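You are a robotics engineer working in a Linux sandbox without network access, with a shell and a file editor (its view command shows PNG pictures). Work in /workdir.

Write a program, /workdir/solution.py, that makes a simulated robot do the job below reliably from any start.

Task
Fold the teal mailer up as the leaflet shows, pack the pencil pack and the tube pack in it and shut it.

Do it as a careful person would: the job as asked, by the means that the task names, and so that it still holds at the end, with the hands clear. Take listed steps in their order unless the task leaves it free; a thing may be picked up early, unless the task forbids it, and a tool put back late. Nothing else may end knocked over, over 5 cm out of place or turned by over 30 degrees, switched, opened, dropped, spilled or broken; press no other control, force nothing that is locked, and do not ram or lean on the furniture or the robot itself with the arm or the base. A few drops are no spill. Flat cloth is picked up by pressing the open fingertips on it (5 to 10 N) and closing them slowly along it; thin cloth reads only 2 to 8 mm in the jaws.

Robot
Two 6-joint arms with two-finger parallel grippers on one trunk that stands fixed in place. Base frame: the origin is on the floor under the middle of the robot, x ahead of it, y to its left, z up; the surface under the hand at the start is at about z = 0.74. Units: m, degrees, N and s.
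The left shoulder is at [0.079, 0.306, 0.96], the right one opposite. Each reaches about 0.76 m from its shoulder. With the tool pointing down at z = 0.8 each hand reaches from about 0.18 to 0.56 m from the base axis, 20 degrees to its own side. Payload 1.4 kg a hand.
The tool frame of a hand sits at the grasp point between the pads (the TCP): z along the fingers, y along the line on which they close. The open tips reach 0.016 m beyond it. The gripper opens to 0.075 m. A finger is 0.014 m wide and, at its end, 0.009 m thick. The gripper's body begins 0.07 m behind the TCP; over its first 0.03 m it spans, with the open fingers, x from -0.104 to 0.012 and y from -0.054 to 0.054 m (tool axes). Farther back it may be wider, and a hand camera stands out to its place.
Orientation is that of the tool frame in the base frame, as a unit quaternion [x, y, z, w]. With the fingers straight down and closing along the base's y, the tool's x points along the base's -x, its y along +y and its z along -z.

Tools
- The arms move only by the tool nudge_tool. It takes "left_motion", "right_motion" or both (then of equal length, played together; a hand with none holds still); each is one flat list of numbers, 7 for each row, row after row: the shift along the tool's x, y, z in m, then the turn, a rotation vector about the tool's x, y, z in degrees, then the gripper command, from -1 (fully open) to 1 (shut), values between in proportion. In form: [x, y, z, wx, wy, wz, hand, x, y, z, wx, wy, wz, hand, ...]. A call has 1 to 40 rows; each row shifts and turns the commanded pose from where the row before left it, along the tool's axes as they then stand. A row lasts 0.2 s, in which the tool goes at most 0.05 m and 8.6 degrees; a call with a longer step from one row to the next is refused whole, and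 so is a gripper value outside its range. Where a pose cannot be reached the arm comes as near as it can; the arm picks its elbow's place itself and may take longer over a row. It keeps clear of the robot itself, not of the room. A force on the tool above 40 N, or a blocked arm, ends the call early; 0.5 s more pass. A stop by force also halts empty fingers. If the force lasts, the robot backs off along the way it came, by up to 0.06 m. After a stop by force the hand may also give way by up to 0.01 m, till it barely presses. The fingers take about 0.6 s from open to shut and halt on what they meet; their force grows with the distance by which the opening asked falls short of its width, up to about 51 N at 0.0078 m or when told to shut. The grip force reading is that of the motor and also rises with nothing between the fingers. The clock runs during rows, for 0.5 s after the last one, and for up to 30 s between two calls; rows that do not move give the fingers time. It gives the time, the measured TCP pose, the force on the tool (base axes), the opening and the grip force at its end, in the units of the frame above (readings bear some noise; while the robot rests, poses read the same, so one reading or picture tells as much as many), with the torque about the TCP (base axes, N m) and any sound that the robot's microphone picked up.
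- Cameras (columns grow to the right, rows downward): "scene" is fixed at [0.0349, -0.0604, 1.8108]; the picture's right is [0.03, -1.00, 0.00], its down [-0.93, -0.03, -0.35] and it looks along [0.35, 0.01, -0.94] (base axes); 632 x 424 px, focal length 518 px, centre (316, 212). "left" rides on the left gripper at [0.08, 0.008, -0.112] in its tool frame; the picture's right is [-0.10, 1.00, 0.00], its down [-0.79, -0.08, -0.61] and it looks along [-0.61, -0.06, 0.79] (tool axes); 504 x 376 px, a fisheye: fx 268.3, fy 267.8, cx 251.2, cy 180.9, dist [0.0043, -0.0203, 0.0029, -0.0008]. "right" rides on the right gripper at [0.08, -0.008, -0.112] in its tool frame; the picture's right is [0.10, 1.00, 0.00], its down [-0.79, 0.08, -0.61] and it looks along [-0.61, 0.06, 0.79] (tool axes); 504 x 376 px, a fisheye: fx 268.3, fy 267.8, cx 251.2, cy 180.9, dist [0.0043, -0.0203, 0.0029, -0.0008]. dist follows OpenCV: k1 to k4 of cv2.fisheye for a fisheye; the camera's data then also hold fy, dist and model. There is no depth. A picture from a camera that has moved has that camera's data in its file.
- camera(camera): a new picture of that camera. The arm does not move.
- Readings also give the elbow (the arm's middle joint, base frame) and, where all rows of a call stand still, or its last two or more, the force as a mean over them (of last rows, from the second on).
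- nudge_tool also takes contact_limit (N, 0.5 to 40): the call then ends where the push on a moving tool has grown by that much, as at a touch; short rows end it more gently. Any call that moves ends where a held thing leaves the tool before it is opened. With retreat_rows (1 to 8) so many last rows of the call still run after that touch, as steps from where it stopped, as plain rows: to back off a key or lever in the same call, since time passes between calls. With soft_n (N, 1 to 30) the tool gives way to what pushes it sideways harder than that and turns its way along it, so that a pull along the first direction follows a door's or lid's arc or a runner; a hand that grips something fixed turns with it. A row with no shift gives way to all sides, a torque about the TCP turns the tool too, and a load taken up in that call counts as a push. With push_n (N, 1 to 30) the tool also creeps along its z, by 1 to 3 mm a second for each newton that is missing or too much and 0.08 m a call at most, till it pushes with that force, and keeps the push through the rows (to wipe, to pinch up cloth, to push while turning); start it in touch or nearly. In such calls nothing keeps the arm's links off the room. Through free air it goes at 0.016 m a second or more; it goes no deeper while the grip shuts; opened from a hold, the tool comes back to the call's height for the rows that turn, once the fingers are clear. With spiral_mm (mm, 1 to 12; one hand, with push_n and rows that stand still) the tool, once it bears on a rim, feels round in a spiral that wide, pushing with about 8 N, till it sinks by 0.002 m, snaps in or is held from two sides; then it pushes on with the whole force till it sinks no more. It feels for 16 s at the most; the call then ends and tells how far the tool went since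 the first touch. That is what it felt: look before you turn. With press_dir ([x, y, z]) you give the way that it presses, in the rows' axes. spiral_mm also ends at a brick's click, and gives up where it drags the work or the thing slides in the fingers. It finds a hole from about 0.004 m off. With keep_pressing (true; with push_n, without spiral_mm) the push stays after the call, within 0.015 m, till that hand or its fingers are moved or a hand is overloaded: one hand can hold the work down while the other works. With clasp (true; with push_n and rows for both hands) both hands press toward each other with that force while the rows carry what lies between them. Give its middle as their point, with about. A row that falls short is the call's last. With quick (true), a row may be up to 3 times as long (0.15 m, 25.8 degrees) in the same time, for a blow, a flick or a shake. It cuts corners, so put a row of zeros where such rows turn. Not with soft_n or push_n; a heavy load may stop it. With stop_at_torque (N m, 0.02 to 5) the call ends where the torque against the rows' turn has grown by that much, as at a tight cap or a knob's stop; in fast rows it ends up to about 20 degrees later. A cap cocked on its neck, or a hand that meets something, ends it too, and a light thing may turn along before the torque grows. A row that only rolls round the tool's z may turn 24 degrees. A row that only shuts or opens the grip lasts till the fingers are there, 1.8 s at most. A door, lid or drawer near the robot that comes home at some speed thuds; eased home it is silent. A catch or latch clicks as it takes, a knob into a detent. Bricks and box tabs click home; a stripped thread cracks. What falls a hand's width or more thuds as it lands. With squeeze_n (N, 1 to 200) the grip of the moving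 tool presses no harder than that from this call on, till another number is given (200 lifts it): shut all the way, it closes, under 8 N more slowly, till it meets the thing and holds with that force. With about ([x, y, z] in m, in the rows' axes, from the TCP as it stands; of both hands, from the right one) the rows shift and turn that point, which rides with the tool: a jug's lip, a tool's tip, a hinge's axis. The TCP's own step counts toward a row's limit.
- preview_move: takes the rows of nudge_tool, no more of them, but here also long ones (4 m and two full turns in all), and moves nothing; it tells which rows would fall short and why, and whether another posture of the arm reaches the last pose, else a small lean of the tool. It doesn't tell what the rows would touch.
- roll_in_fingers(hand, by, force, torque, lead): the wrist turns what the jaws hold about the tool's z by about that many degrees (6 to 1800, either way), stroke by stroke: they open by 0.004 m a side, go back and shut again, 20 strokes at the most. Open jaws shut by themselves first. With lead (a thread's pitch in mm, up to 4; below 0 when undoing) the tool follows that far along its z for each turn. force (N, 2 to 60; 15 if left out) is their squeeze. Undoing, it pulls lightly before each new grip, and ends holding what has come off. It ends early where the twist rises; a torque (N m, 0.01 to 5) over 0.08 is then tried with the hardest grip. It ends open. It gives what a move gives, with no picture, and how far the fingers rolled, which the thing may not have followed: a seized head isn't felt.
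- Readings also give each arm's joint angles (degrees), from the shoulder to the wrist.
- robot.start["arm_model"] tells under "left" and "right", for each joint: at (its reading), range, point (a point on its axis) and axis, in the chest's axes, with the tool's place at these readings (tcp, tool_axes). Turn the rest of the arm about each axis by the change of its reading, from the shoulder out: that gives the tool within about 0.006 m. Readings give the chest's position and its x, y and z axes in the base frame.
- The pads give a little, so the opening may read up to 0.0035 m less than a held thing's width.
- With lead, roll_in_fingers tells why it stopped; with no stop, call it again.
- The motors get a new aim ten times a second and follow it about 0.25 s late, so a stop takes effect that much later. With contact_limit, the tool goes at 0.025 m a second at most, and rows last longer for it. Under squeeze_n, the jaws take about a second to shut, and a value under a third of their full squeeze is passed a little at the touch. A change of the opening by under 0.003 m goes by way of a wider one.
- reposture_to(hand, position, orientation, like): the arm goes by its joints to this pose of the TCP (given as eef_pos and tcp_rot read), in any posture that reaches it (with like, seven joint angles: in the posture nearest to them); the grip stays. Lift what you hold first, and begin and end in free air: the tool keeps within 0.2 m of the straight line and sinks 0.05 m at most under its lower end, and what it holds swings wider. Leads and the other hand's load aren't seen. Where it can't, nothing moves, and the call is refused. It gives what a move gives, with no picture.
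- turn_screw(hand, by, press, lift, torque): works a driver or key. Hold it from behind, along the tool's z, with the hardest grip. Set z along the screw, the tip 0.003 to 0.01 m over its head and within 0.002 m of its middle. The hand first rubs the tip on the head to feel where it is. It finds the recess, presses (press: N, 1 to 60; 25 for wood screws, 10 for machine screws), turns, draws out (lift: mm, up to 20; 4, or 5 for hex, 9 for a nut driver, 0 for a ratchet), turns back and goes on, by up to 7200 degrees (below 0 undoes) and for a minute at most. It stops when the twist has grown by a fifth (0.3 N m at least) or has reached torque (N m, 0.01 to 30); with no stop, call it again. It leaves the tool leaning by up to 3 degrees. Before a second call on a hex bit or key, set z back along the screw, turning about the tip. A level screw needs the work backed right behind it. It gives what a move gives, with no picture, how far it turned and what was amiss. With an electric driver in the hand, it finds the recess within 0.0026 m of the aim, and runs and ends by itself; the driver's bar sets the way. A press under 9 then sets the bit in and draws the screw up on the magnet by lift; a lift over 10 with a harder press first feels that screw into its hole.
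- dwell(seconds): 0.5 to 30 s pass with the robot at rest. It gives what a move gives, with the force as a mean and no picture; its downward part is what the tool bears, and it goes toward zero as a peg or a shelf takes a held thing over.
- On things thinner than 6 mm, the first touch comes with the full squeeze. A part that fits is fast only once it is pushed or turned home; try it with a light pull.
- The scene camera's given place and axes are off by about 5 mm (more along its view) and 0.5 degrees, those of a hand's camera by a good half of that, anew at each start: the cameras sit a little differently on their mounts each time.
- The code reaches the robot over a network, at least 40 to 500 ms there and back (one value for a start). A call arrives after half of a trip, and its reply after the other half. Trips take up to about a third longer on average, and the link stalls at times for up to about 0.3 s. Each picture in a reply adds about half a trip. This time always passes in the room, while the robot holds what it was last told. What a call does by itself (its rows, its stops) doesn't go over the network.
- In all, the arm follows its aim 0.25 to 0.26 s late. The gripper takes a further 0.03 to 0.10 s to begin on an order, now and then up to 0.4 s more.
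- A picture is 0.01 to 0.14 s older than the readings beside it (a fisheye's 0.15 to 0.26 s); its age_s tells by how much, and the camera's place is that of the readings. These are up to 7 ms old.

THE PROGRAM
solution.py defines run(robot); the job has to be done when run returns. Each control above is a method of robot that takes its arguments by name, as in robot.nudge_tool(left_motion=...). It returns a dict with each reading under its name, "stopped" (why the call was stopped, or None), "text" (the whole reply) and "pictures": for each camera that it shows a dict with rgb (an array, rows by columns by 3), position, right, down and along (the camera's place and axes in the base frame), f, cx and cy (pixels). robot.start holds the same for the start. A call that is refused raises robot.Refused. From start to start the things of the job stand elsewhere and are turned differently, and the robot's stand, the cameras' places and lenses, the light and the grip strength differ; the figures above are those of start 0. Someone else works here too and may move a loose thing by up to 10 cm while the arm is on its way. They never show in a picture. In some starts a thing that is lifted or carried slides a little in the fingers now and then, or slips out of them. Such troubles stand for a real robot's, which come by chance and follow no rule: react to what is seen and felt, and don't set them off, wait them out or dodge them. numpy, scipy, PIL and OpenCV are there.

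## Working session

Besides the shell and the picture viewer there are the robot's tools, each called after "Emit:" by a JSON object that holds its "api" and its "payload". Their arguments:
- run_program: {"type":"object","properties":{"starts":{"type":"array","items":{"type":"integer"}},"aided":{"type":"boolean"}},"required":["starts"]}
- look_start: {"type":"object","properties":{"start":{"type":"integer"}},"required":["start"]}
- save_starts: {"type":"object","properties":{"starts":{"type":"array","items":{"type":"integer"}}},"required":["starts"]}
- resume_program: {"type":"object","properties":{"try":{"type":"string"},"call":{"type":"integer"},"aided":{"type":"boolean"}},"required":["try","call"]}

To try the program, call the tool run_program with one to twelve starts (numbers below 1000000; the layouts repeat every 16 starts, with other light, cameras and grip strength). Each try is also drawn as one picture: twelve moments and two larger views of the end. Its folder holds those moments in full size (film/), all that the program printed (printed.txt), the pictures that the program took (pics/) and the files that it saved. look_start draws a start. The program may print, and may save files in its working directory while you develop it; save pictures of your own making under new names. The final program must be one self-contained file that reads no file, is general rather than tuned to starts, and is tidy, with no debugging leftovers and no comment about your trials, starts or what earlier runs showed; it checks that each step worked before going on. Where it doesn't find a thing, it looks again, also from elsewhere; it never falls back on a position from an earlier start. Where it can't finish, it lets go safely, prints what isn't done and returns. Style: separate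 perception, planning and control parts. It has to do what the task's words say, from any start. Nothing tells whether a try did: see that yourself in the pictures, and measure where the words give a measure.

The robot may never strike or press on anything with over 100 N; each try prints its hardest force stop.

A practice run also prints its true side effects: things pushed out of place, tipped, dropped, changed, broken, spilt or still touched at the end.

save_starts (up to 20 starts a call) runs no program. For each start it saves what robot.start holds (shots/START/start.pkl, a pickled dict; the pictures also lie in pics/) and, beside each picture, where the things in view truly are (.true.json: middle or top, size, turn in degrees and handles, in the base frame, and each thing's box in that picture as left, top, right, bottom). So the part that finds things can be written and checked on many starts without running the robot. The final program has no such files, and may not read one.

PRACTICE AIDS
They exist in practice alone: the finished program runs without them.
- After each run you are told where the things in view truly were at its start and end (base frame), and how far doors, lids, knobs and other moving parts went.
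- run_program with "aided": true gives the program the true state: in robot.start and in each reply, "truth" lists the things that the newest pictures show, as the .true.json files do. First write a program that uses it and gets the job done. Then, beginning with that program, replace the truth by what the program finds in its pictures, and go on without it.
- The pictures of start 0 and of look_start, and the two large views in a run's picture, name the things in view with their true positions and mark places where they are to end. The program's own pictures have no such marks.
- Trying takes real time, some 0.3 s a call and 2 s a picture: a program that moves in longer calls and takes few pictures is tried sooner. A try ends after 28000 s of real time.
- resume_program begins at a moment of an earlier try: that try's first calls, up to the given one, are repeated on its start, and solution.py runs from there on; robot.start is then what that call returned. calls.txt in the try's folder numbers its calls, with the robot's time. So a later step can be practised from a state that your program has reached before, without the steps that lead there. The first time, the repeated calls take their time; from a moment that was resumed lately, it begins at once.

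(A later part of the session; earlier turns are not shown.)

```bash
cd /workdir; cat src/d_skills.py
```

```text
from c_control import *


class Flaps:
    """Pinching up, clamping and bending the flaps of the blank, and carrying it by them."""

    def __init__(self, rig):
        self.rig = rig

    def pinch(self, handle, enough):
        """Tip a flap up, stroke after stroke, till it rests at this angle or more."""
        for _ in range(7):
            M = self.rig.approach(handle.hand, lambda M: [handle.pinching(M, handle.root, w) for w in (60, 22)], squeeze_n=200)
            if self.rig.belief.angle(handle.name) >= enough:
                return
            self.tip_up(handle, M)
        raise Setback(f"the {handle.name} flap does not come up")

    def tip_up(self, handle, M):
        """One finger holds the flap's root down while the other tips its edge up, for as long as the edge stays on it."""
        rig, hand, arm, press = self.rig, handle.hand, self.rig.arms[handle.hand], handle.PRESS
        angle = rig.belief.angle(handle.name)
        rig.move(hand, handle.pinching(M, handle.root, 10), shift=0.004)
        x = handle.root - 0.7 * (handle.where(M, arm.pose, handle.HEEL)[0] - handle.root)
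        rig.move(hand, handle.pinching(M, x, 3, press=1), shift=0.002)
        x = handle.where(M, arm.pose, handle.HEEL)[0]
        rig.move(hand, handle.pinching(M, x, 1, press=0.85 * press))
        flex = handle.where(M, arm.pose, handle.HEEL) - (x, 1)

        def on_heel(*keys):
            heel = -(arm.width / 2 + FINGER) / MM
            x, w = handle.where(M, arm.pose, heel) - flex
            return [handle.pinching(M, x, w + up, lift, share * press, heel, opening) for lift, share, opening, up in keys]

        rig.expect(20, {handle.name: angle + 12})
        with contextlib.suppress(Setback):
            rig.move(hand, handle.pinching(M, x, 1, 0, 0.85 * press, handle.HEEL + 2.5, handle.length - 4), hold=7, squeeze_n=7.5)
            rig.move(hand, on_heel((0.2, 1, handle.length - 14, 0)), degrees=0.9 if angle < 8 else 3, squeeze_n=11)
            rig.move(hand, on_heel(*((t, 1.05 - 0.2 * t, handle.length - 14, 0) for t in np.arange(2, 7) / 6)), degrees=2.6)
        lift, share = (handle.tipped(M, arm.pose), 0) if arm.astray else (1, 0.4)
        ways = on_heel((lift, share, 75, 0), (lift, 0, 75, 2), (0.85 * lift, 0, 75, 24), (0.1 * lift, 0, 75, 69))
        rig.move(hand, ways[0], hold=2, squeeze_n=200)
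        rig.move(hand, ways[1:], shift=0.02)
        rig.belief.disturb(4 * MM, 2)

    def clamp(self, handle, standing, depth=DEPTH):
        """Close the jaws on a lifted flap; gives the angle at which they hold it."""
        rig, hand = self.rig, handle.hand

        def entry(M):
            return handle.entry(M, max(rig.belief.angle(handle.name), 20), depth, standing)

        ways = entry(rig.approach(hand, lambda M: entry(M)["near"], squeeze_n=200))
        need(rig.belief.angle(handle.name) > (30 if standing else 15), f"the {handle.name} flap lies too low to be clamped")
        rig.expect(20, {handle.name: 45})
        rig.move(hand, ways["astride"], shift=0.012 if standing else 0.008)
        rig.move(hand, ways["close"], 0.006, 4, 1)
        self.check_clamp(handle)
        return 88 if standing else 62

    def check_clamp(self, handle):
        need(0.7 * MM < self.rig.arms[handle.hand].width < 5.5 * MM, f"the {handle.name} flap is not in the jaws")

    def bend(self, handle, M, start, end, depth=DEPTH):
        angles = np.linspace(start, end, int(abs(end - start) / 8) + 2)[1:]
        self.rig.move(handle.hand, [handle.held(M, a, depth, press=1 + 3 * (a > 125)) for a in angles], degrees=7)

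    def carry(self, handle, path, angle, depth=DEPTH):
        self.rig.belief.expect_place(path[len(path) // 2], 0.06, 25)
        self.rig.move(handle.hand, [handle.held(M, angle, depth, up=2) for M in path], 0.03, 7)
        self.check_clamp(handle)
        self.rig.belief.expect_place(path[-1], 7 * MM, 3.5)

    def release(self, handle, M, angle, rest, depth=DEPTH):
        """Ease the flap back toward its rest as far as the arm can follow, and let it go."""
        rig, hand = self.rig, handle.hand
        eased = next((a for a in np.arange(max(rest + 8, 45), angle, 5)
                      if least_comfort(hand, [handle.held(M, a, d) for d in (depth, -30)]) > 8), angle)
        self.bend(handle, M, angle, eased, depth)
        rig.move(hand, handle.held(M, eased, depth, 30), hold=2)
        rig.move(hand, next((way for way in (handle.held(M, eased, d, 30) for d in (-30, -15)) if comfort(hand, way) > 3),
                            handle.held(M, eased, -5, 30)), shift=0.02)
        rig.expect(8, {handle.name: rest})
        rig.belief.disturb((eased - rest) * 0.3 * MM, 2)

    def hop(self, hop):
        rig, handle = self.rig, hop.handle
        if hop.pinch:
            self.pinch(hop.pinch, handle.STANDING if hop.standing else handle.LOW)
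            if hop.pinch.hand != handle.hand:
                rig.retire(hop.pinch.hand)
        before = rig.belief.angle(handle.name)
        angle = self.clamp(handle, hop.standing)
        M, shape = rig.M, apply(inverse(rig.M), rig.belief.points())
        if hop.angle != angle:
            self.bend(handle, M, angle, hop.angle)
        path = slide(M, hop.path[-1], shape, rig.room)
        self.carry(handle, path, hop.angle)
        self.release(handle, path[-1], hop.angle, max(before, rest_angle(hop.angle)))

    def crease_front(self, stations):
        """Bend the front wall far over, so that it stays up, and bring the blank to the next station."""
        rig, side = self.rig, stations.side
        handle, depth = Handle("front", HAND_AT[side], -side, -30 * side), 15
        angle = self.clamp(handle, True, depth)
        M = rig.M
        rig.expect(20, {"front": 70})
        self.bend(handle, M, angle, 154, depth)
        self.bend(handle, M, 154, 88, depth)
        path = slide(M, stations.back, apply(inverse(M), rig.belief.points()), rig.room)
        self.carry(handle, path, 88, depth)
        self.release(handle, path[-1], 88, 78, depth)
        rig.expect(5, {name: min(rig.belief.angle(name), 12) for name in ("front ear+", "front ear-")})

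    def crease_back(self, side):
        """With the floor held down, pull the back wall up by the tuck and push it far over by the lid."""
        rig, hand, holder = self.rig, HAND_AT[side], HAND_AT[-side]
        flat = rig.belief.angle("back") < 12
        if flat and rig.belief.angle("tuck") < Handle.LOW:
            margin, handle = Porter(rig.belief, rig.room).pinch("tuck", rig.M)
            need(margin > 2, "the tuck flap is out of reach")
            rig.retire(OTHER[handle.hand])
            self.pinch(handle, Handle.LOW)
        rig.retire(hand)
        M = rig.approach(holder, lambda M: [floor_hold(M, side, up) for up in (90, 40)])
        rig.move(holder, floor_hold(M, side, 2, 1), shift=0.008)
        rig.move(holder, floor_hold(M, side, 0, 17))
        rig.expect(8, {"front": min(rig.belief.angle("front"), 70)})
        handle = Handle("back", hand, side, 0, -10)

        def plan(M):
            return back_wall_ways(M, handle, *(rig.belief.angle(name) for name in ("back", "lid", "tuck")))

        if flat:
            self.clamp(Handle("tuck", hand, side, 0, -10), False)
            ways = plan(rig.M)
            rig.expect(25, {"back": 45, "lid": -15, "tuck": 20})
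            rig.move(hand, ways["pull"] + ways["lower"])
            self.check_clamp(handle)
            rig.move(hand, ways["open"], hold=2)
        else:
            ways = plan(rig.approach(hand, lambda M: plan(M)["near"], squeeze_n=200))
            rig.expect(25, {"back": 60, "lid": -20, "tuck": 15})
        rig.move(hand, ways["slide"], shift=0.015)
        rig.move(hand, ways["clamp"], hold=3)
        self.check_clamp(handle)
        rig.expect(20, {"back ear+": -25, "back ear-": -25})
        rig.move(hand, ways["fold"], shift=0.015)
        rig.move(holder, [floor_hold(M, side, up, 0, out) for up, out in ((0, 0), (47, 22), (72, 42), (110, 115))], shift=0.02)
        for way in ways["crease"]:
            rig.move(hand, way, hold=1)
        rig.move(hand, ways["stand"], shift=0.015)
        rig.move(hand, ways["free"], hold=2)
        rig.move(hand, ways["leave"], shift=0.02)
        rig.expect(6, {"back": 86, "lid": -42, "tuck": 11})
        rig.expect(12, {"back ear+": -40, "back ear-": -40})
        rig.belief.disturb(4 * MM, 2)


class Sides:
    """Turning the ears in and rolling the side walls over them."""

    def __init__(self, rig):
        self.rig = rig

    def hold_front(self, side, u, w, lean):
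        rig, hand = self.rig, HAND_AT[side]
        M = rig.approach(hand, lambda M: [front_hold(M, side, u, 85, lean, 35, rig.belief.angle("front"))], squeeze_n=200)
        rig.move(hand, [front_hold(M, side, u, 45, lean, 35, rig.belief.angle("front")), front_hold(M, side, u, w, lean, 35)], shift=0.015)
        rig.move(hand, front_hold(M, side, u, w, lean), hold=3)
        need(0.7 * MM < rig.arms[hand].width < 5.5 * MM, "the front wall is not in the jaws")
        rig.expect(3, {"front": 89})

    def hold_wall(self, side):
        rig, hand = self.rig, HAND_AT[side]
        M = rig.approach(hand, lambda M: [wall_hold(M, side, 30, 65)], squeeze_n=200)
        rig.move(hand, wall_hold(M, side, 30, -6), shift=0.015)
        rig.move(hand, wall_hold(M, side, 7.5, -6), hold=3)
        need(6 * MM < rig.arms[hand].width < 13 * MM, "the side wall is not in the jaws")

    def pin(self, side, station, press):
        """Slide the held mailer to a station and press it on the table there."""
        rig, hand = self.rig, HAND_AT[side]
        T = station @ inverse(rig.M) @ rig.arms[hand].way.T
        rig.move(hand, [Way(T), Way(T, force=-press * UP)], 0.012, 4)
        rig.belief.expect_place(station, 6 * MM, 3)

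    def turn_ears(self, side):
        """Sweep both ears in, and again each one that does not stay there."""
        rig, hand = self.rig, HAND_AT[side]
        ears = {wall: wall + " ear" + TAG[side] for wall in ("back", "front")}
        for stroke in range(8):
            wall = next((wall for wall, ear in ears.items() if rig.belief.angle(ear) < (80 if stroke < 5 else 74)), None)
            if wall is None:
                return
            ways = ear_ways(rig.approach(hand, lambda M: ear_ways(M, side, wall)["above"]), side, wall)
            rig.expect(6, {name: rig.belief.angle(name) for name in ("back", "lid", *ears.values())})
            rig.expect(35, {ears[wall]: 65})
            for part, shift in (("behind", 0.015), ("hook", 0.012), ("sweep", 0.010), ("leave", 0.015)):
                rig.move(hand, ways[part], shift)
            rig.look(hand)
        raise Setback("the ears do not stay turned in")

    def stand_back_wall(self, side):
        """Take the back ear and set its wall square."""
        rig, hand = self.rig, HAND_AT[side]
        M = rig.approach(hand, lambda M: [ear_grip(M, side, rig.belief.angle("back"), 34, 45)])
        wall = rig.belief.angle("back")
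        rig.move(hand, [ear_grip(M, side, wall, 34), ear_grip(M, side, wall, 0)], shift=0.012, hold=2)
        rig.move(hand, ear_grip(M, side, 93, 0, press=3), degrees=3)
        rig.move(hand, [ear_grip(M, side, 90, 0), ear_grip(M, side, 90, 30)], hold=2)
        rig.move(hand, ear_grip(M, side, 90, 30, 45), shift=0.02)
        rig.expect(3, {"back": 87})

    def roll_wall(self, side, last):
        """The holder tips the box so that a fingertip gets under the side flap, which is then rolled over the ears."""
        rig, hand, holder = self.rig, HAND_AT[side], HAND_AT[-side]
        creases = [name + TAG[side] for name in ("outer", "top", "inner")]
        M = rig.approach(hand, lambda M: [side_tip(M, side, 240, 60)])
        hold, curl = inverse(M) @ rig.arms[holder].way.T, rig.belief.angle(creases[2])
        rig.move(hand, side_tip(M, side, 228, 14), shift=0.015)
        rig.move(holder, [Way(M @ hold), Way(tilted(M, side, 9) @ hold)], degrees=3)
        rig.move(hand, [side_tip(M, side, 196, 15), side_tip(M, side, 190, 22)], shift=0.012)
        rig.move(holder, [Way(M @ hold), Way(M @ hold, force=-10 * UP)], degrees=3)
        rig.expect(30, dict.fromkeys(creases, 45))
        ways = [side_way(M, side, key, curl) for key in SIDE_KEYS]
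        rig.move(hand, ways[:4], 0.012, 4)
        rig.move(hand, ways[4:6], 0.008, 4)
        if last:
            rig.let_go(holder)
            rig.retire(holder)
        rig.move(hand, ways[6:-2], 0.012, 4)
        rig.move(hand, Way(ways[-2].T, 0), 0.012, 4, 5, squeeze_n=22)
        rig.move(hand, Way(ways[-1].T, 0, -3 * UP), degrees=3, hold=3, squeeze_n=8)
        need(6 * MM < rig.arms[hand].width < 13 * MM, "the side wall is not doubled up in the jaws")
        rig.move(hand, wall_hold(M, side, 8.2), hold=3, squeeze_n=200)
        rig.move(hand, wall_hold(M, side, 8.2, -10, 14), shift=0.003, hold=1)
        rig.expect(1.5, {creases[0]: 90})
        rig.expect(4, {creases[1]: 76, creases[2]: 103})
        rig.expect(2, {wall + " ear" + TAG[side]: 90 for wall in ("front", "back")})
        rig.belief.disturb(4 * MM, 3)
        rig.let_go(hand)

    def stands(self, side):
        """Look whether a rolled side wall has stayed shut or has sprung open."""
        rig, hand = self.rig, HAND_AT[side]
        creases = [name + TAG[side] for name in ("outer", "top", "inner")]
        rig.move(hand, rig.route(hand, ridge_way(rig.M, side, 115)))
        rig.choose(hand, dict(zip(creases, (90, 86, 94))), dict(zip(creases, (50, 38, 66))))
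        return rig.belief.angle(creases[0]) > 75

    def press_ridge(self, side):
        """Press on a side wall till its tab clicks into the floor."""
        rig, hand, clicks = self.rig, HAND_AT[side], self.rig.clicks
        rig.move(hand, ridge_way(rig.M, side, 66), shift=0.015)
        for press in (6, 13, 19):
            rig.move(hand, ridge_way(rig.M, side, 62, press))
            if rig.clicks > clicks:
                break
        rig.move(hand, [ridge_way(rig.M, side, 64), ridge_way(rig.M, side, 115)], shift=0.015)


class Packs:
    """Looking at the packs from close by, picking them up and setting them down."""

    LOW, OVER_WALL = 0.03, 0.076

    def __init__(self, rig):
        self.rig = rig

    def spot(self, pack, hand, expected, radius=0.16):
        """A pack's pose from a hand's camera, if it lies near the expected one, be it higher or lower."""
        rig = self.rig
        sighting, best, quality = rig.sighting(rig.view(hand)), None, pack.faint
        for base in sorted(TABLE + np.array([0.002, 0.02, 0.04]), key=lambda base: abs(base - expected[2, 3])):
            P, found = find_pack(sighting, pack, rig.room, base, expected[:3, 3], radius)
            if found > quality:
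                best, quality = P @ pose(R=turn(UP, 180 * (apart(P, expected)[1] > 90))), found + 0.03
            if quality > pack.clear:
                break
        return best

    def inspect(self, pack, P):
        """Look from above whether a pack lies about here, and note what is seen."""
        rig = self.rig
        hand = "left" if P[1, 3] > 0 else "right"
        rig.retire(OTHER[hand])
        rig.go(hand, lookout(hand, P[:3, 3]), squeeze_n=200)
        seen = self.spot(pack, hand, P)
        if seen is None:
            rig.room.empty.setdefault(pack, []).append(P[:3, 3])
        else:
            rig.room.packs[pack] = seen

    def take(self, pack, P, plan, opening):
        """Grip a pack lying at P as planned; the plan is made again if a close look finds it elsewhere."""
        rig, room = self.rig, self.rig.room
        for _ in range(4):
            transfer = plan(P)
            need(transfer, f"the {pack.name} cannot be gripped where it lies")
            hand, arm = transfer.hand, rig.arms[transfer.hand]
            rig.retire(OTHER[hand])
            rig.go(hand, Way(drawn_in(hand, P @ transfer.pick, 0.075), OPEN), squeeze_n=200)
            expected, P = P, self.spot(pack, hand, P)
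            room.packs.pop(pack, None)
            room.hints[pack] = expected if P is None else P
            need(P is not None, f"the {pack.name} is no longer there")
            if apart(P, expected)[0] < 0.025 and apart(P, expected)[1] < 10 and comfort(hand, Way(P @ transfer.pick)) > 0:
                break
        else:
            raise Setback(f"the {pack.name} does not keep still")
        pick = P @ transfer.pick
        rig.move(hand, [Way(shifted(pick, UP * 0.035), opening), Way(pick)], shift=0.012)
        if P[2, 3] < TABLE + 0.01:
            rig.move(hand, Way(shifted(pick, -UP * 0.006), force=-3 * UP), shift=0.006)
            pick = shifted(pick, UP * np.clip(arm.pose[2, 3] - pick[2, 3] + 0.006, -0.008, 0.004))
        rig.move(hand, [Way(pick), Way(pick), Way(pick, 0)], hold=6, squeeze_n=30)
        if abs(arm.width - pack.size[2]) < 5 * MM:
            self.topple(hand)
        elif not self.holds(pack, hand):
            room.empty.setdefault(pack, []).append(P[:3, 3])
        need(self.holds(pack, hand), f"the {pack.name} is not in the jaws")
        return transfer

    def topple(self, hand):
        """Push over a pack that stands on its narrow side between the jaws, away from the mailer."""
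        T = shifted(self.rig.arms[hand].way.T, UP * 0.022)
        away = T[:3, 1] * np.sign(T[:3, 1] @ (T[:3, 3] - self.rig.M[:3, 3]))
        self.rig.move(hand, [Way(T, 0.04), Way(shifted(T, away * 0.01), OPEN), Way(shifted(T, away * 0.055))], shift=0.008, squeeze_n=200)

    def holds(self, pack, hand):
        return abs(self.rig.arms[hand].width - pack.size[1] + 2 * MM) < 6 * MM

    @contextlib.contextmanager
    def carrying(self, pack, transfer):
        """After a setback, a pack still held is set down; either way it is next looked for below the hand."""
        rig = self.rig
        try:
            yield
        except Setback:
            held = rig.arms[transfer.hand].pose @ inverse(transfer.grip)
            P = rig.room.hints[pack] = table_pose(*held[:2, 3], yaw_of(held))
            rig.room.packs.pop(pack, None)
            if self.holds(pack, transfer.hand):
                if in_mailer(inverse(rig.M) @ P, 0.08):
                    P = rig.M @ pose(pack.berth, turn(UP, 180 * (apart(P, rig.M)[1] > 90)))
                self.put(pack, transfer, P @ transfer.grip)
            raise
        rig.room.hints.pop(pack)

    def put(self, pack, transfer, place):
        """Set the held pack down with the hand at this pose; gives the pack's pose."""
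        rig, hand, arm = self.rig, transfer.hand, self.rig.arms[transfer.hand]
        ups = (max(arm.way.T[2, 3] - place[2, 3], 0.02), 0.012)
        rig.move(hand, [Way(shifted(place, UP * up)) for up in ups] + [Way(place, force=-3 * UP)], shift=0.012)
        need(self.holds(pack, hand), f"the {pack.name} is no longer in the jaws")
        here, slack = arm.pose, pack.size[1] + 0.009
        rig.move(hand, [Way(here)] + [Way(here, slack) for _ in range(4)] + [Way(shifted(here, UP * 0.045)),
                        Way(drawn_in(hand, here, 0.065)), Way(drawn_in(hand, here, 0.085), OPEN)], shift=0.02, squeeze_n=200)
        Q = here @ inverse(transfer.grip)
        return pose([*Q[:2, 3], (place @ inverse(transfer.grip))[2, 3]], turn(UP, yaw_of(Q)))

    def lift(self, transfer, height):
        """Bring the held pack's bottom to this height over the table, or at least clear of what it lay on."""
        T = self.rig.arms[transfer.hand].way.T
        lift = max(TABLE + height - (T @ inverse(transfer.grip))[2, 3], 0.012)
        self.rig.move(transfer.hand, Way(drawn_in(transfer.hand, T, lift)), shift=0.015)

    def set_aside(self, pack, P, plan):
        rig = self.rig
        transfer = self.take(pack, P, plan, 0.07)
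        with self.carrying(pack, transfer):
            self.lift(transfer, self.LOW)
            rig.move(transfer.hand, rig.route(transfer.hand, Way(shifted(transfer.place, UP * self.LOW))), shift=0.03)
            rig.room.packs[pack] = self.put(pack, transfer, transfer.place)

    def ways_in(self, hand, over):
        """Low over the table to beside the mailer, and then just clear of its wall."""
        rig = self.rig
        outward = rig.M[:3, 0] * np.sign(rig.M[:3, 0] @ (rig.arms[hand].way.T[:3, 3] - rig.M[:3, 3]))
        beside = [Way(shifted(over, outward * distance + UP * (self.LOW - self.OVER_WALL))) for distance in (0.175, 0.21, 0.26, 0.32)]
        beside = [way for way in beside if comfort(hand, way) > 3 and thing_gap(way.T, 0.04, rig.belief.points()) > 0.012]
        options = []
        for way in beside:
            high = Way(drawn_in(hand, beside[0].T, self.OVER_WALL - self.LOW))
            with contextlib.suppress(Setback):
                options.append(rig.route(hand, way) + [beside[0], high, Way(over)])
        return min(options or [rig.route(hand, Way(over))], key=lambda ways: max(way.T[2, 3] for way in ways) + len(ways) * 0.1 * MM)

    def stow(self, pack, P, plan, opening):
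        """Move a pack into the mailer, which is looked at again from just above, and see where it has come to lie."""
        rig, room = self.rig, self.rig.room
        transfer = self.take(pack, P, plan, opening)
        hand, place = transfer.hand, inverse(rig.M) @ transfer.place
        with self.carrying(pack, transfer):
            if in_mailer(inverse(rig.M) @ room.hints[pack], 0.06):
                self.lift(transfer, self.OVER_WALL)
            else:
                self.lift(transfer, self.LOW)
                rig.move(hand, self.ways_in(hand, rig.M @ shifted(place, UP * (self.OVER_WALL - pack.berth[2]))), shift=0.03)
            room.packs[pack] = rig.arms[hand].pose @ inverse(transfer.grip)
            rig.look(hand)
            del room.packs[pack]
            expected = self.put(pack, transfer, rig.M @ place)
        seen = self.spot(pack, hand, expected, 0.09)
        room.packed[pack] = inverse(rig.M) @ (expected if seen is None else seen)


class Lid:
    """Standing the lid up, turning its wings and tuck flap in, and lowering it."""

    def __init__(self, rig):
        self.rig, self.squared = rig, False

    def stand(self):
        rig = self.rig

        def ways(M):
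            return raise_lid_ways(M, rig.belief.angle("back") + rig.belief.angle("lid"))

        way = ways(rig.approach("right", lambda M: [backed(ways(M)["astride"][0], 0.11)], squeeze_n=200))
        rig.expect(20, {"lid": -25})
        rig.move("right", way["astride"], shift=0.015)
        rig.move("right", way["raise"], 0.010, 5)
        rig.move("right", way["clamp"], hold=3)
        need(0.7 * MM < rig.arms["right"].width < 5.5 * MM, "the lid is not in the jaws")
        rig.move("right", way["hold"])
        rig.expect(3, {"back": 90, "lid": -1})
        rig.expect(6, {"tuck": 6})

    def turn_wing(self, wing):
        rig, hand = self.rig, wing.hand
        ways = wing.ways(rig.approach(hand, lambda M: wing.ways(M)["above"]))
        rig.expect(35, {wing.name: 60})
        rig.move(hand, ways["behind"], shift=0.02)
        rig.move(hand, ways["turn"], shift=0.008)
        rig.move(hand, ways["roll"], shift=0.008)
        rig.move(hand, ways["clamp"], shift=0.008, hold=3)
        need(0.7 * MM < rig.arms[hand].width < 8 * MM, f"the {hand} wing and the lid are not in the jaws")
        rig.move(hand, ways["hold"])
        rig.expect(2, {wing.name: 172})
        rig.belief.disturb(3 * MM, 2)

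    def leave_wing(self, wing):
        self.rig.move(wing.hand, wing.ways(self.rig.M)["leave"], shift=0.012)
        self.rig.expect(10, {wing.name: 96})

    def lower(self):
        """The left hand turns the lid while the right one keeps the tuck flap bent, till it is inside the front wall."""
        rig = self.rig
        M = rig.M
        rig.go("right", backed(tuck_way(M, 0, -15, 4), 0, 0.035))
        rig.expect(35, {"tuck": 50})
        rig.move("right", tuck_way(M, 0, -15, 4), shift=0.02)
        rig.move("right", [tuck_way(M, 0, *key) for key in TUCK_KEYS], shift=0.008)
        rig.expect(35, {"lid": 30})
        for keys in STEER_KEYS:
            rig.move_together(dict(zip(HANDS, map(list, zip(*(steer_ways(M, *key) for key in keys))))), shift=0.02)

        def clamp(opening=0, p=LEFT_WING.clamp, force=(0, 0, 0)):
            return LEFT_WING.on_lid(M, p, 71, opening, force)

        rig.move_together({"left": clamp(force=(0, 0, 2)), "right": [tuck_way(M, 71, 100, -22, 28, 0), tuck_way(M, 71, 100, -22, 22, 0, 12),
                                                                   at(M, (0, -64, 120), aim(35, -15, 0))]}, shift=0.012)
        rig.move("right", [lid_top(M, -30, 112), lid_top(M, -32, 93, 2)], shift=0.008)
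        rig.move("left", [clamp(8), clamp(8), clamp(12, (75, 68, 0)), clamp(12, (125, 95, -4))], shift=0.01)
        rig.expect(10, {LEFT_WING.name: 100})
        rig.expect(4, {"front": 87})
        self.press_down(M)

    def press_down(self, M):
        rig = self.rig
        rig.move("right", [lid_top(M, -34, 80, 3), lid_top(M, -36, 65, 5)], shift=0.006)
        rig.move("right", lid_top(M, -36, 62, 7), shift=0.003)
        rig.move("right", [lid_top(M, -36, w) for w in (66, 80, 130)], shift=0.008)
        rig.expect(20, {"lid": 80})
        rig.expect(8, {"tuck": 88})
        rig.belief.disturb(8 * MM, 5)

    def is_shut(self):
        """Look from the side whether the lid lies on the box, stands ajar or has sprung open."""
        rig = self.rig
        rig.retire("left")
        rig.go("right", beside_lid(rig.M), squeeze_n=200)
        rig.choose("right", *({"lid": lid, "tuck": tuck} for lid, tuck in ((90, 89), (76, 101), (58, 70), (36, 65))))
        return rig.belief.angle("lid") > 83

    def square(self):
        """Press the front wall, which the tuck flap has pushed out a little, back against the box."""
        rig, M, self.squared = self.rig, self.rig.M, True
        for hand, way in square_ways(M, 20, 50).items():
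            rig.go(hand, way)
        for keys, shift in ((((20,),), 0.015), (((4,), (0, 0, 5)), 0.005), (((4,), (20,), (20, 50)), 0.015)):
            ways = [square_ways(M, *key) for key in keys]
            rig.move_together({hand: [way[hand] for way in ways] for hand in HANDS}, shift)
        rig.expect(2, {"front": 90})
        rig.belief.disturb(5 * MM, 3)
```

```bash
cd /workdir; cat src/c_control.py src/b2_planning.py
```

```text
from b4_plans import *
# ======================================================================================
# Control
# ======================================================================================


def need(condition, otherwise):
    if not condition:
        raise Setback(otherwise)


class Arm:
    """What one arm was told and what it read, and how both differ from where the tool truly is."""

    def __init__(self, hand, belief, reply):
        self.hand, self.belief, self.kinematics = hand, belief, KINEMATICS[hand]
        self.local, self.drift = np.zeros(6), np.zeros(6)
        self.take(reply)
        self.told, self.way, self.astray = self.read, Way(self.pose, self.width), False

    def take(self, reply):
        self.read = pose(reply[self.hand + "_eef_pos"], Rotation.from_quat(reply[self.hand + "_tcp_rot"]).as_matrix())
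        q = self.kinematics.solve(self.read)
        self.q = np.radians(np.delete(reply[self.hand + "_joint angles"], 2)) if q is None else q
        self.width, self.posture = reply[self.hand + "_gripper_width"], reply[self.hand + "_joint angles"]
        self.force = np.array(reply[self.hand + "_force"])

    def restart(self):
        """After a stop the command lies only roughly where the arm is."""
        self.told, self.way, self.astray = self.read, Way(self.pose, self.way.opening), True

    @property
    def offsets(self):
        return self.belief.x[Belief.JOINTS[self.hand]]

    @property
    def holding(self):
        clamping = self.width > max(self.way.opening, 0) + 0.7 * MM and self.way.opening < 10 * MM
        return clamping or np.linalg.norm(self.way.force) > 3

    @property
    def pose(self):
        return nudged(self.kinematics.forward(self.q + self.offsets), self.local)

    def joints_for(self, T):
        q = self.kinematics.solve(nudged(T, -self.local))
        need(q is not None and (Kinematics.LOW < q - self.offsets).all() and (q - self.offsets < Kinematics.HIGH).all(),
             f"the {self.hand} hand cannot reach {np.round(T[:3, 3], 3)}")
        return q - self.offsets

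    def rows(self, ways, shift, degrees, hold):
        """Commanded poses and grips along the ways, led on for the joints' friction and give."""
        path, last = [], self.way
        for way in ways:
            way.opening = last.opening if way.opening is None else way.opening
            count = max(steps(last.T, way.T, shift, degrees), int(np.linalg.norm(way.force - last.force) / 5) + 1)
            path += [last.toward(way, (i + 1) / count) for i in range(count)]
            last = way
        joints = [self.joints_for(way.T) for way in [self.way] + path]
        rows, told = [], self.told
        for way, before, q in zip(path, joints, joints[1:]):
            reversal = np.radians(1.5 if np.linalg.norm(way.force) > 15 else 0.1)
            self.drift = np.clip(self.drift + (q - before) / reversal, -1, 1)
            target = self.kinematics.forward(q + SAG + STICTION * self.drift + give(self.kinematics, q, way.wrench()))
            count = steps(told, target, 0.049, 8.5)
            grip = float(np.clip(1 - 2 * way.opening / OPEN, -1, 1))
            rows += [(between(told, target, (i + 1) / count), grip) for i in range(count)]
            told = target
        self.way = last
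        return rows + rows[-1:] * hold


class Rig:
    """The robot's two arms and three cameras, with what is known about the mailer and the room."""

    def __init__(self, robot):
        self.robot, self.belief, self.room = robot, Belief(), Room()
        self.random, self.clicks = np.random.default_rng(0), 0
        self.arms = {hand: Arm(hand, self.belief, robot.start) for hand in HANDS}
        self.mounts = {hand: find_mount(Picture(robot.start["pictures"][hand]), hand) for hand in HANDS}

    @property
    def M(self):
        return self.belief.place()

    def move(self, hand, ways, shift=0.04, degrees=8, hold=0, **options):
        self.move_together({hand: ways}, shift, degrees, hold, **options)

    def move_together(self, ways, shift=0.04, degrees=8, hold=0, **options):
        """Move hands along their ways in steps no longer than shift and degrees, then hold for some rows."""
        rows = {hand: self.arms[hand].rows(way if isinstance(way, list) else [way], shift, degrees, hold)
                for hand, way in ways.items()}
        length = max(map(len, rows.values()))
        for first in range(0, length, 40):
            motions, told = {}, {hand: self.arms[hand].told for hand in rows}
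            for hand, path in rows.items():
                numbers = motions[hand + "_motion"] = []
                for T, grip in (path + path[-1:] * (length - len(path)))[first:first + 40]:
                    step, told[hand] = inverse(told[hand]) @ T, T
                    numbers += [round(float(n), 6) for n in (*step[:3, 3], *np.degrees(log_rot(step[:3, :3])), grip)]
            reply = self._call(self.robot.nudge_tool, **motions, **options)
            for hand in rows:
                self.arms[hand].told = told[hand]
            self._take(reply)

    def _take(self, reply):
        trouble = reply["stopped"]
        self.clicks += "click" in str(reply.get("heard"))
        for hand, arm in self.arms.items():
            arm.take(reply)
            short = [reply[key] for key in reply if key.startswith(hand) and "out of reach" in key]
            if reply["stopped"] or short:
                arm.restart()
                trouble = trouble or f"the {hand} hand fell short: {short[0]}"
        if trouble:
            raise (Slip if "left the tool" in trouble else Setback)(trouble)

    def route(self, hand, goal, but=None):
        arm = self.arms[hand]
        goal.opening = arm.way.opening if goal.opening is None else goal.opening
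        return route(hand, arm.way, goal, np.vstack([self.belief.points(), self.room.points(but)]), self.arms[OTHER[hand]].pose)

    def go(self, hand, goal, but=None, **options):
        """Move a hand through free air, unless it is there already."""
        way = self.arms[hand].way
        if steps(way.T, goal.T, 0.012, 3) > 1 or way.opening != goal.opening:
            self.move(hand, self.route(hand, goal, but), **options)

    def view(self, camera):
        picture = Picture(self.robot.camera(camera=camera)["pictures"][camera])
        arms = {hand: (arm.q, arm.width) for hand, arm in self.arms.items()}
        return View(picture, arms, *((camera, self.mounts[camera]) if camera in HANDS else ()))

    def sighting(self, view):
        return Sighting(self.belief, view, self.room)

    def learn(self, view):
        return self.adopt(track(self.belief, view, self.room, self.random), view)

    def adopt(self, fit, view):
        """Update the belief from a fit, if it shows the mailer; the arms' ways keep meaning the poses they are in."""
        if fit.sound:
            before = {hand: arm.pose for hand, arm in self.arms.items()}
            self.belief.x, self.belief.P = fit.x, fit.P
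            if view.hand:
                self.arms[view.hand].local = fit.x[Belief.LOCAL].copy()
            for hand, arm in self.arms.items():
                arm.way.T = arm.pose @ inverse(before[hand]) @ arm.way.T
        return fit.sound

    def look(self, camera):
        self.belief.disturb(2 * MM, 1)
        return self.learn(self.view(camera))

    def choose(self, hand, *guesses):
        """Look, and believe whichever of these guesses at some creases explains the picture best."""
        view, fits = self.view(hand), []
        for angles in guesses:
            belief = copy.deepcopy(self.belief)
            for name, degrees in angles.items():
                belief.expect_angle(name, degrees, 3)
            fits.append(Sighting(belief, view, self.room).fit(self.random))
        best = max(fits, key=lambda fit: fit.merit)
        need(self.adopt(best, view), f"the {hand} hand's camera does not find the mailer")

    def expect(self, spread, angles):
        for name, degrees in angles.items():
            self.belief.expect_angle(name, degrees, spread)

    def approach(self, hand, ways_at, but=None, **options):
        """Go to the ways that belong to the mailer's place and look from there; follow if it lies elsewhere."""
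        for _ in range(3):
            first, *further = ways_at(self.M)
            if self.arms[hand].astray:
                self.move(hand, self.route(hand, first, but), **options)
                self._anchor(hand)
            self.move(hand, self.route(hand, first, but) + further, **options)
            need(self.look(hand) or self.arms[OTHER[hand]].holding, f"the {hand} hand's camera does not find the mailer")
            if steps(self.arms[hand].way.T, ways_at(self.M)[-1].T, 0.018, 9) == 1:
                return self.M
        raise Setback("the mailer does not keep still")

    def let_go(self, hand, opening=0.03, back=0.08, up=0.0):
        """Take the force off, open the jaws and draw back along the fingers."""
        arm = self.arms[hand]
        here = Way(arm.pose, arm.way.opening)
        options = [backed(Way(here.T, opening), back * t, up * t + 0.04 * rise) for t in (1, 0.6, 0.3) for rise in (0, 1)]
        away = next((way for way in options if comfort(hand, way) > 3), Way(here.T, opening))
        self.move(hand, [here] + [Way(here.T, opening) for _ in range(3)] + [away], shift=0.02, squeeze_n=200)

    def retire(self, *hands, spot=()):
        """Bring free hands to their perches."""
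        goals = {hand: perch(hand, *spot) for hand in hands or HANDS}
        ways = {hand: self.route(hand, goal) for hand, goal in goals.items() if steps(self.arms[hand].way.T, goal.T, 0.03, 8) > 1}
        if ways:
            self.move_together(ways, squeeze_n=200)
        for hand in goals:
            self._anchor(hand)

    def _anchor(self, hand):
        """After a stop, name the commanded pose outright, so that the rows that follow count from a known place."""
        arm = self.arms[hand]
        if not arm.astray:
            return
        position, orientation = arm.told[:3, 3].tolist(), Rotation.from_matrix(arm.told[:3, :3]).as_quat().tolist()
        self._take(self._call(self.robot.reposture_to, hand=arm.hand, position=position, orientation=orientation, like=list(arm.posture)))
        arm.astray = False

    def _call(self, control, **arguments):
        try:
            return control(**arguments)
        except self.robot.Refused as refusal:
            raise Setback(str(refusal)) from refusal
from b1_finding import *
# ======================================================================================
# Planning
# ======================================================================================

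OPEN = 0.075
FINGER = 8 * MM
STIFFNESS = np.array([80, 80, 80, 10, 10, 10.0])
STICTION = np.radians([0.28, 0.88, 0.53, 0.52, 0.42, 0.45])
SAG = np.radians([0, 0, -0.22, 0.08, -0.05, 0])


class Setback(Exception):
    """A step did not go as planned."""


class Slip(Setback):
    """A held thing left the jaws."""


class Way:
    """A true tool pose, the jaws' opening, and the force and torque to exert at a point of the tool."""

    def __init__(self, T, opening=None, force=(0, 0, 0), point=(0, 0, TIP), torque=(0, 0, 0)):
        self.T, self.opening = T, opening
        self.force, self.point, self.torque = (np.array(v, float) for v in (force, point, torque))

    def toward(self, other, t):
        def mix(a, b):
            return a * (1 - t) + b * t

        point = mix(self.point, other.point)
        R = between(self.T, other.T, t)[:3, :3]
        p = mix(apply(self.T, point), apply(other.T, point)) - R @ point
        return Way(pose(p, R), mix(self.opening, other.opening), mix(self.force, other.force), point,
                   mix(self.torque, other.torque))

    def wrench(self):
        return np.concatenate([self.force, np.cross(self.T[:3, :3] @ self.point, self.force) + self.torque])


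BALLS = np.array([[0, 0, 9], [92, 0, -123], [-50, 0, -90], [-44, 0, -166], [0, 55, -35], [0, -55, -35]]) * MM


def trunk_gap(T):
    """How far a hand keeps from the robot's own trunk and shoulders."""
    P = apply(T, BALLS)
    gaps = np.hypot(np.maximum(P[:, 0] - 0.153, 0), np.maximum(P[:, 2] - 0.86, 0)) - [0.025, 0.025, 0.07, 0.08, 0.025, 0.025]
    return min(gaps.min(), (np.hypot(P[:2, 0] - 0.06, abs(P[:2, 1]) - 0.3) - [0.13, 0.08]).min())


def hand_gap(A, B):
    """How far two hands keep from each other."""
    radii = np.array([0.025, 0.025, 0.07, 0.07])
    return (np.linalg.norm(apply(A, BALLS[:4])[:, None] - apply(B, BALLS[:4]), axis=2) - radii[:, None] - radii).min()


def give(kinematics, q, wrench):
    """How far the soft joints must be led on to exert a wrench, but no farther than the arm takes for being blocked."""
    J = kinematics.jacobian(q)
    lead = J.T @ wrench / STIFFNESS
    shift, angle = np.linalg.norm((J @ lead).reshape(2, 3), axis=1)
    return lead / max(1, shift / 0.11, np.degrees(angle) / 21)


def comfort(hand, way, M=np.eye(4)):
    """The least margin of a way given in the frame M, in degrees to a joint's limit or millimetres to the trunk."""
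    kinematics, T = KINEMATICS[hand], M @ way.T
    q = kinematics.solve(T)
    margin = -90.0 if q is None else min(kinematics.slack(q), trunk_gap(T) / MM)
    if margin > 0 and np.linalg.norm(way.force) > 4:
        q = q + give(kinematics, q, (way.wrench().reshape(2, 3) @ M[:3, :3].T).ravel())
        margin = min(margin, kinematics.slack(q + [0, 0, 0.2, 0, 0, 0]), trunk_gap(kinematics.forward(q)) / MM)
    return margin


def least_comfort(hand, ways, M=np.eye(4)):
    least = np.inf
    for way in ways:
        least = min(least, comfort(hand, way, M))
        if least < 0:
            break
    return least


def cuboid(xs, ys, zs):
    return np.array([[x, y, z] for x in xs for y in ys for z in zs]) * MM


FINGER_SOLIDS = [cuboid((-7, 7), (0, 8), (-12, 16)), gripper_solids(0)[0] - [0, 0, 3 * MM]]
HAND_SOLIDS = [cuboid((-104, 12), (-54, 54), (-70, -100)), cuboid((-85, 0), (-40, 40), (-100, -200)),
               cuboid((0, 85), (-10, 10), (-105, -122)), cuboid((72, 114), (-24, 24), (-98, -145))]
FINGER_FACES, HAND_FACES = ([ConvexHull(solid).equations for solid in solids] for solids in (FINGER_SOLIDS, HAND_SOLIDS))


def thing_gap(T, opening, points):
    """How far a hand keeps from these points."""
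    local = (points - T[:3, 3]) @ T[:3, :3]
    local = np.vstack([local[np.linalg.norm(local + [0, 0, 0.08], axis=1) < 0.22], [0, 0, 0.1]])
    folded = np.column_stack([local[:, 0], abs(local[:, 1]) - opening / 2, local[:, 2]])
    return min((X @ faces[:, :3].T + faces[:, 3]).max(1).min()
               for X, solids in ((folded, FINGER_FACES), (local, HAND_FACES)) for faces in solids)


def room_gap(T, opening, points):
    """How far a hand keeps from the table and from these points."""
    finger = np.vstack(FINGER_SOLIDS) + [0, opening / 2, 0]
    corners = np.vstack(HAND_SOLIDS + [finger, finger * [1, -1, 1]])
    return min(thing_gap(T, opening, points), apply(T, corners)[:, 2].min() - TABLE)


def raised(hand, T, lift):
    """A reachable pose this much above T, leaning toward the shoulder as far as it must."""
    p = T[:3, 3] + UP * lift
    home = unit((KINEMATICS[hand].shoulder - p) * [1, 1, 0])
    tilt = np.cross(T[:3, 2], -UP)
    upright = exp_rot(unit(tilt) * np.arccos(np.clip(-T[2, 2], -1, 1))) @ T[:3, :3]
    easy = pose(p, turn(np.cross(UP, home), 35) @ upright)
    options = [between(pose(p, T[:3, :3]), easy, t) for t in np.linspace(0, 1, 7)]
    return next((S for S in options if comfort(hand, Way(S)) > 8), None)


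def drawn_in(hand, T, lift):
    """T raised, and drawn toward the shoulder or away from it as far as the arm needs."""
    home = unit((KINEMATICS[hand].shoulder - T[:3, 3]) * [1, 1, 0])
    options = [shifted(T, UP * lift + home * inward) for inward in (0, 0.02, -0.02, 0.04)]
    return max(options, key=lambda S: min(comfort(hand, Way(S)), 15))


def line(A, B):
    count = steps(A, B, 0.025, 8)
    return [between(A, B, (k + 1) / count) for k in range(count)]


def swing(hand, A, B):
    """Poses from A to B that turn each joint evenly and do not dip."""
    kinematics = KINEMATICS[hand]
    a, b = kinematics.solve(A), kinematics.solve(B)
    count = max(steps(A, B, 0.04, 8), int(np.degrees(abs(b - a).max()) / 8) + 1)
    poses = []
    for t in np.arange(1, count + 1) / count:
        T = kinematics.forward(a + (b - a) * t)
        high = shifted(T, UP * max(A[2, 3] * (1 - t) + B[2, 3] * t - T[2, 3], 0))
        poses.append(high if kinematics.margin(high) > 3 else T)
    return poses


def route(hand, start, goal, points, other):
    """Ways through free air from start to goal, clear of the points and of the other hand's pose."""
    if KINEMATICS[hand].margin(goal.T) < 0:
        raise Setback(f"the {hand} hand cannot reach {np.round(goal.T[:3, 3], 3)}")

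    def gap(T, opening):
        return min(room_gap(T, opening, points), hand_gap(T, other) + 0.02, trunk_gap(T) + 0.02)

    opening = max(start.opening, goal.opening)
    ends = [(way.T[:3, 3], gap(way.T, way.opening)) for way in (start, goal)]
    best = (-np.inf, None)
    for height in np.arange(0.74, 1.07, 0.04):
        A, B = (raised(hand, way.T, max(height - way.T[2, 3], 0)) if height > way.T[2, 3] else way.T for way in (start, goal))
        if A is None or B is None:
            continue
        ways = [Way(T, start.opening) for T in line(start.T, A)] + [Way(T, opening) for T in swing(hand, A, B)]
        ways += [Way(T, goal.opening) for T in line(B, goal.T)]
        slack = min(min(gap(way.T, way.opening) - min(0.03, *(g + 0.3 * np.linalg.norm(way.T[:3, 3] - p) for p, g in ends)),
                        KINEMATICS[hand].margin(way.T)) for way in ways)
        if slack > best[0]:
            best = (slack, ways)
        if slack > -2 * MM:
            break
    if best[0] < -0.03:
        raise Setback(f"the {hand} hand finds no free way to {np.round(goal.T[:3, 3], 3)}")
    return best[1][:-1] + [goal]
```

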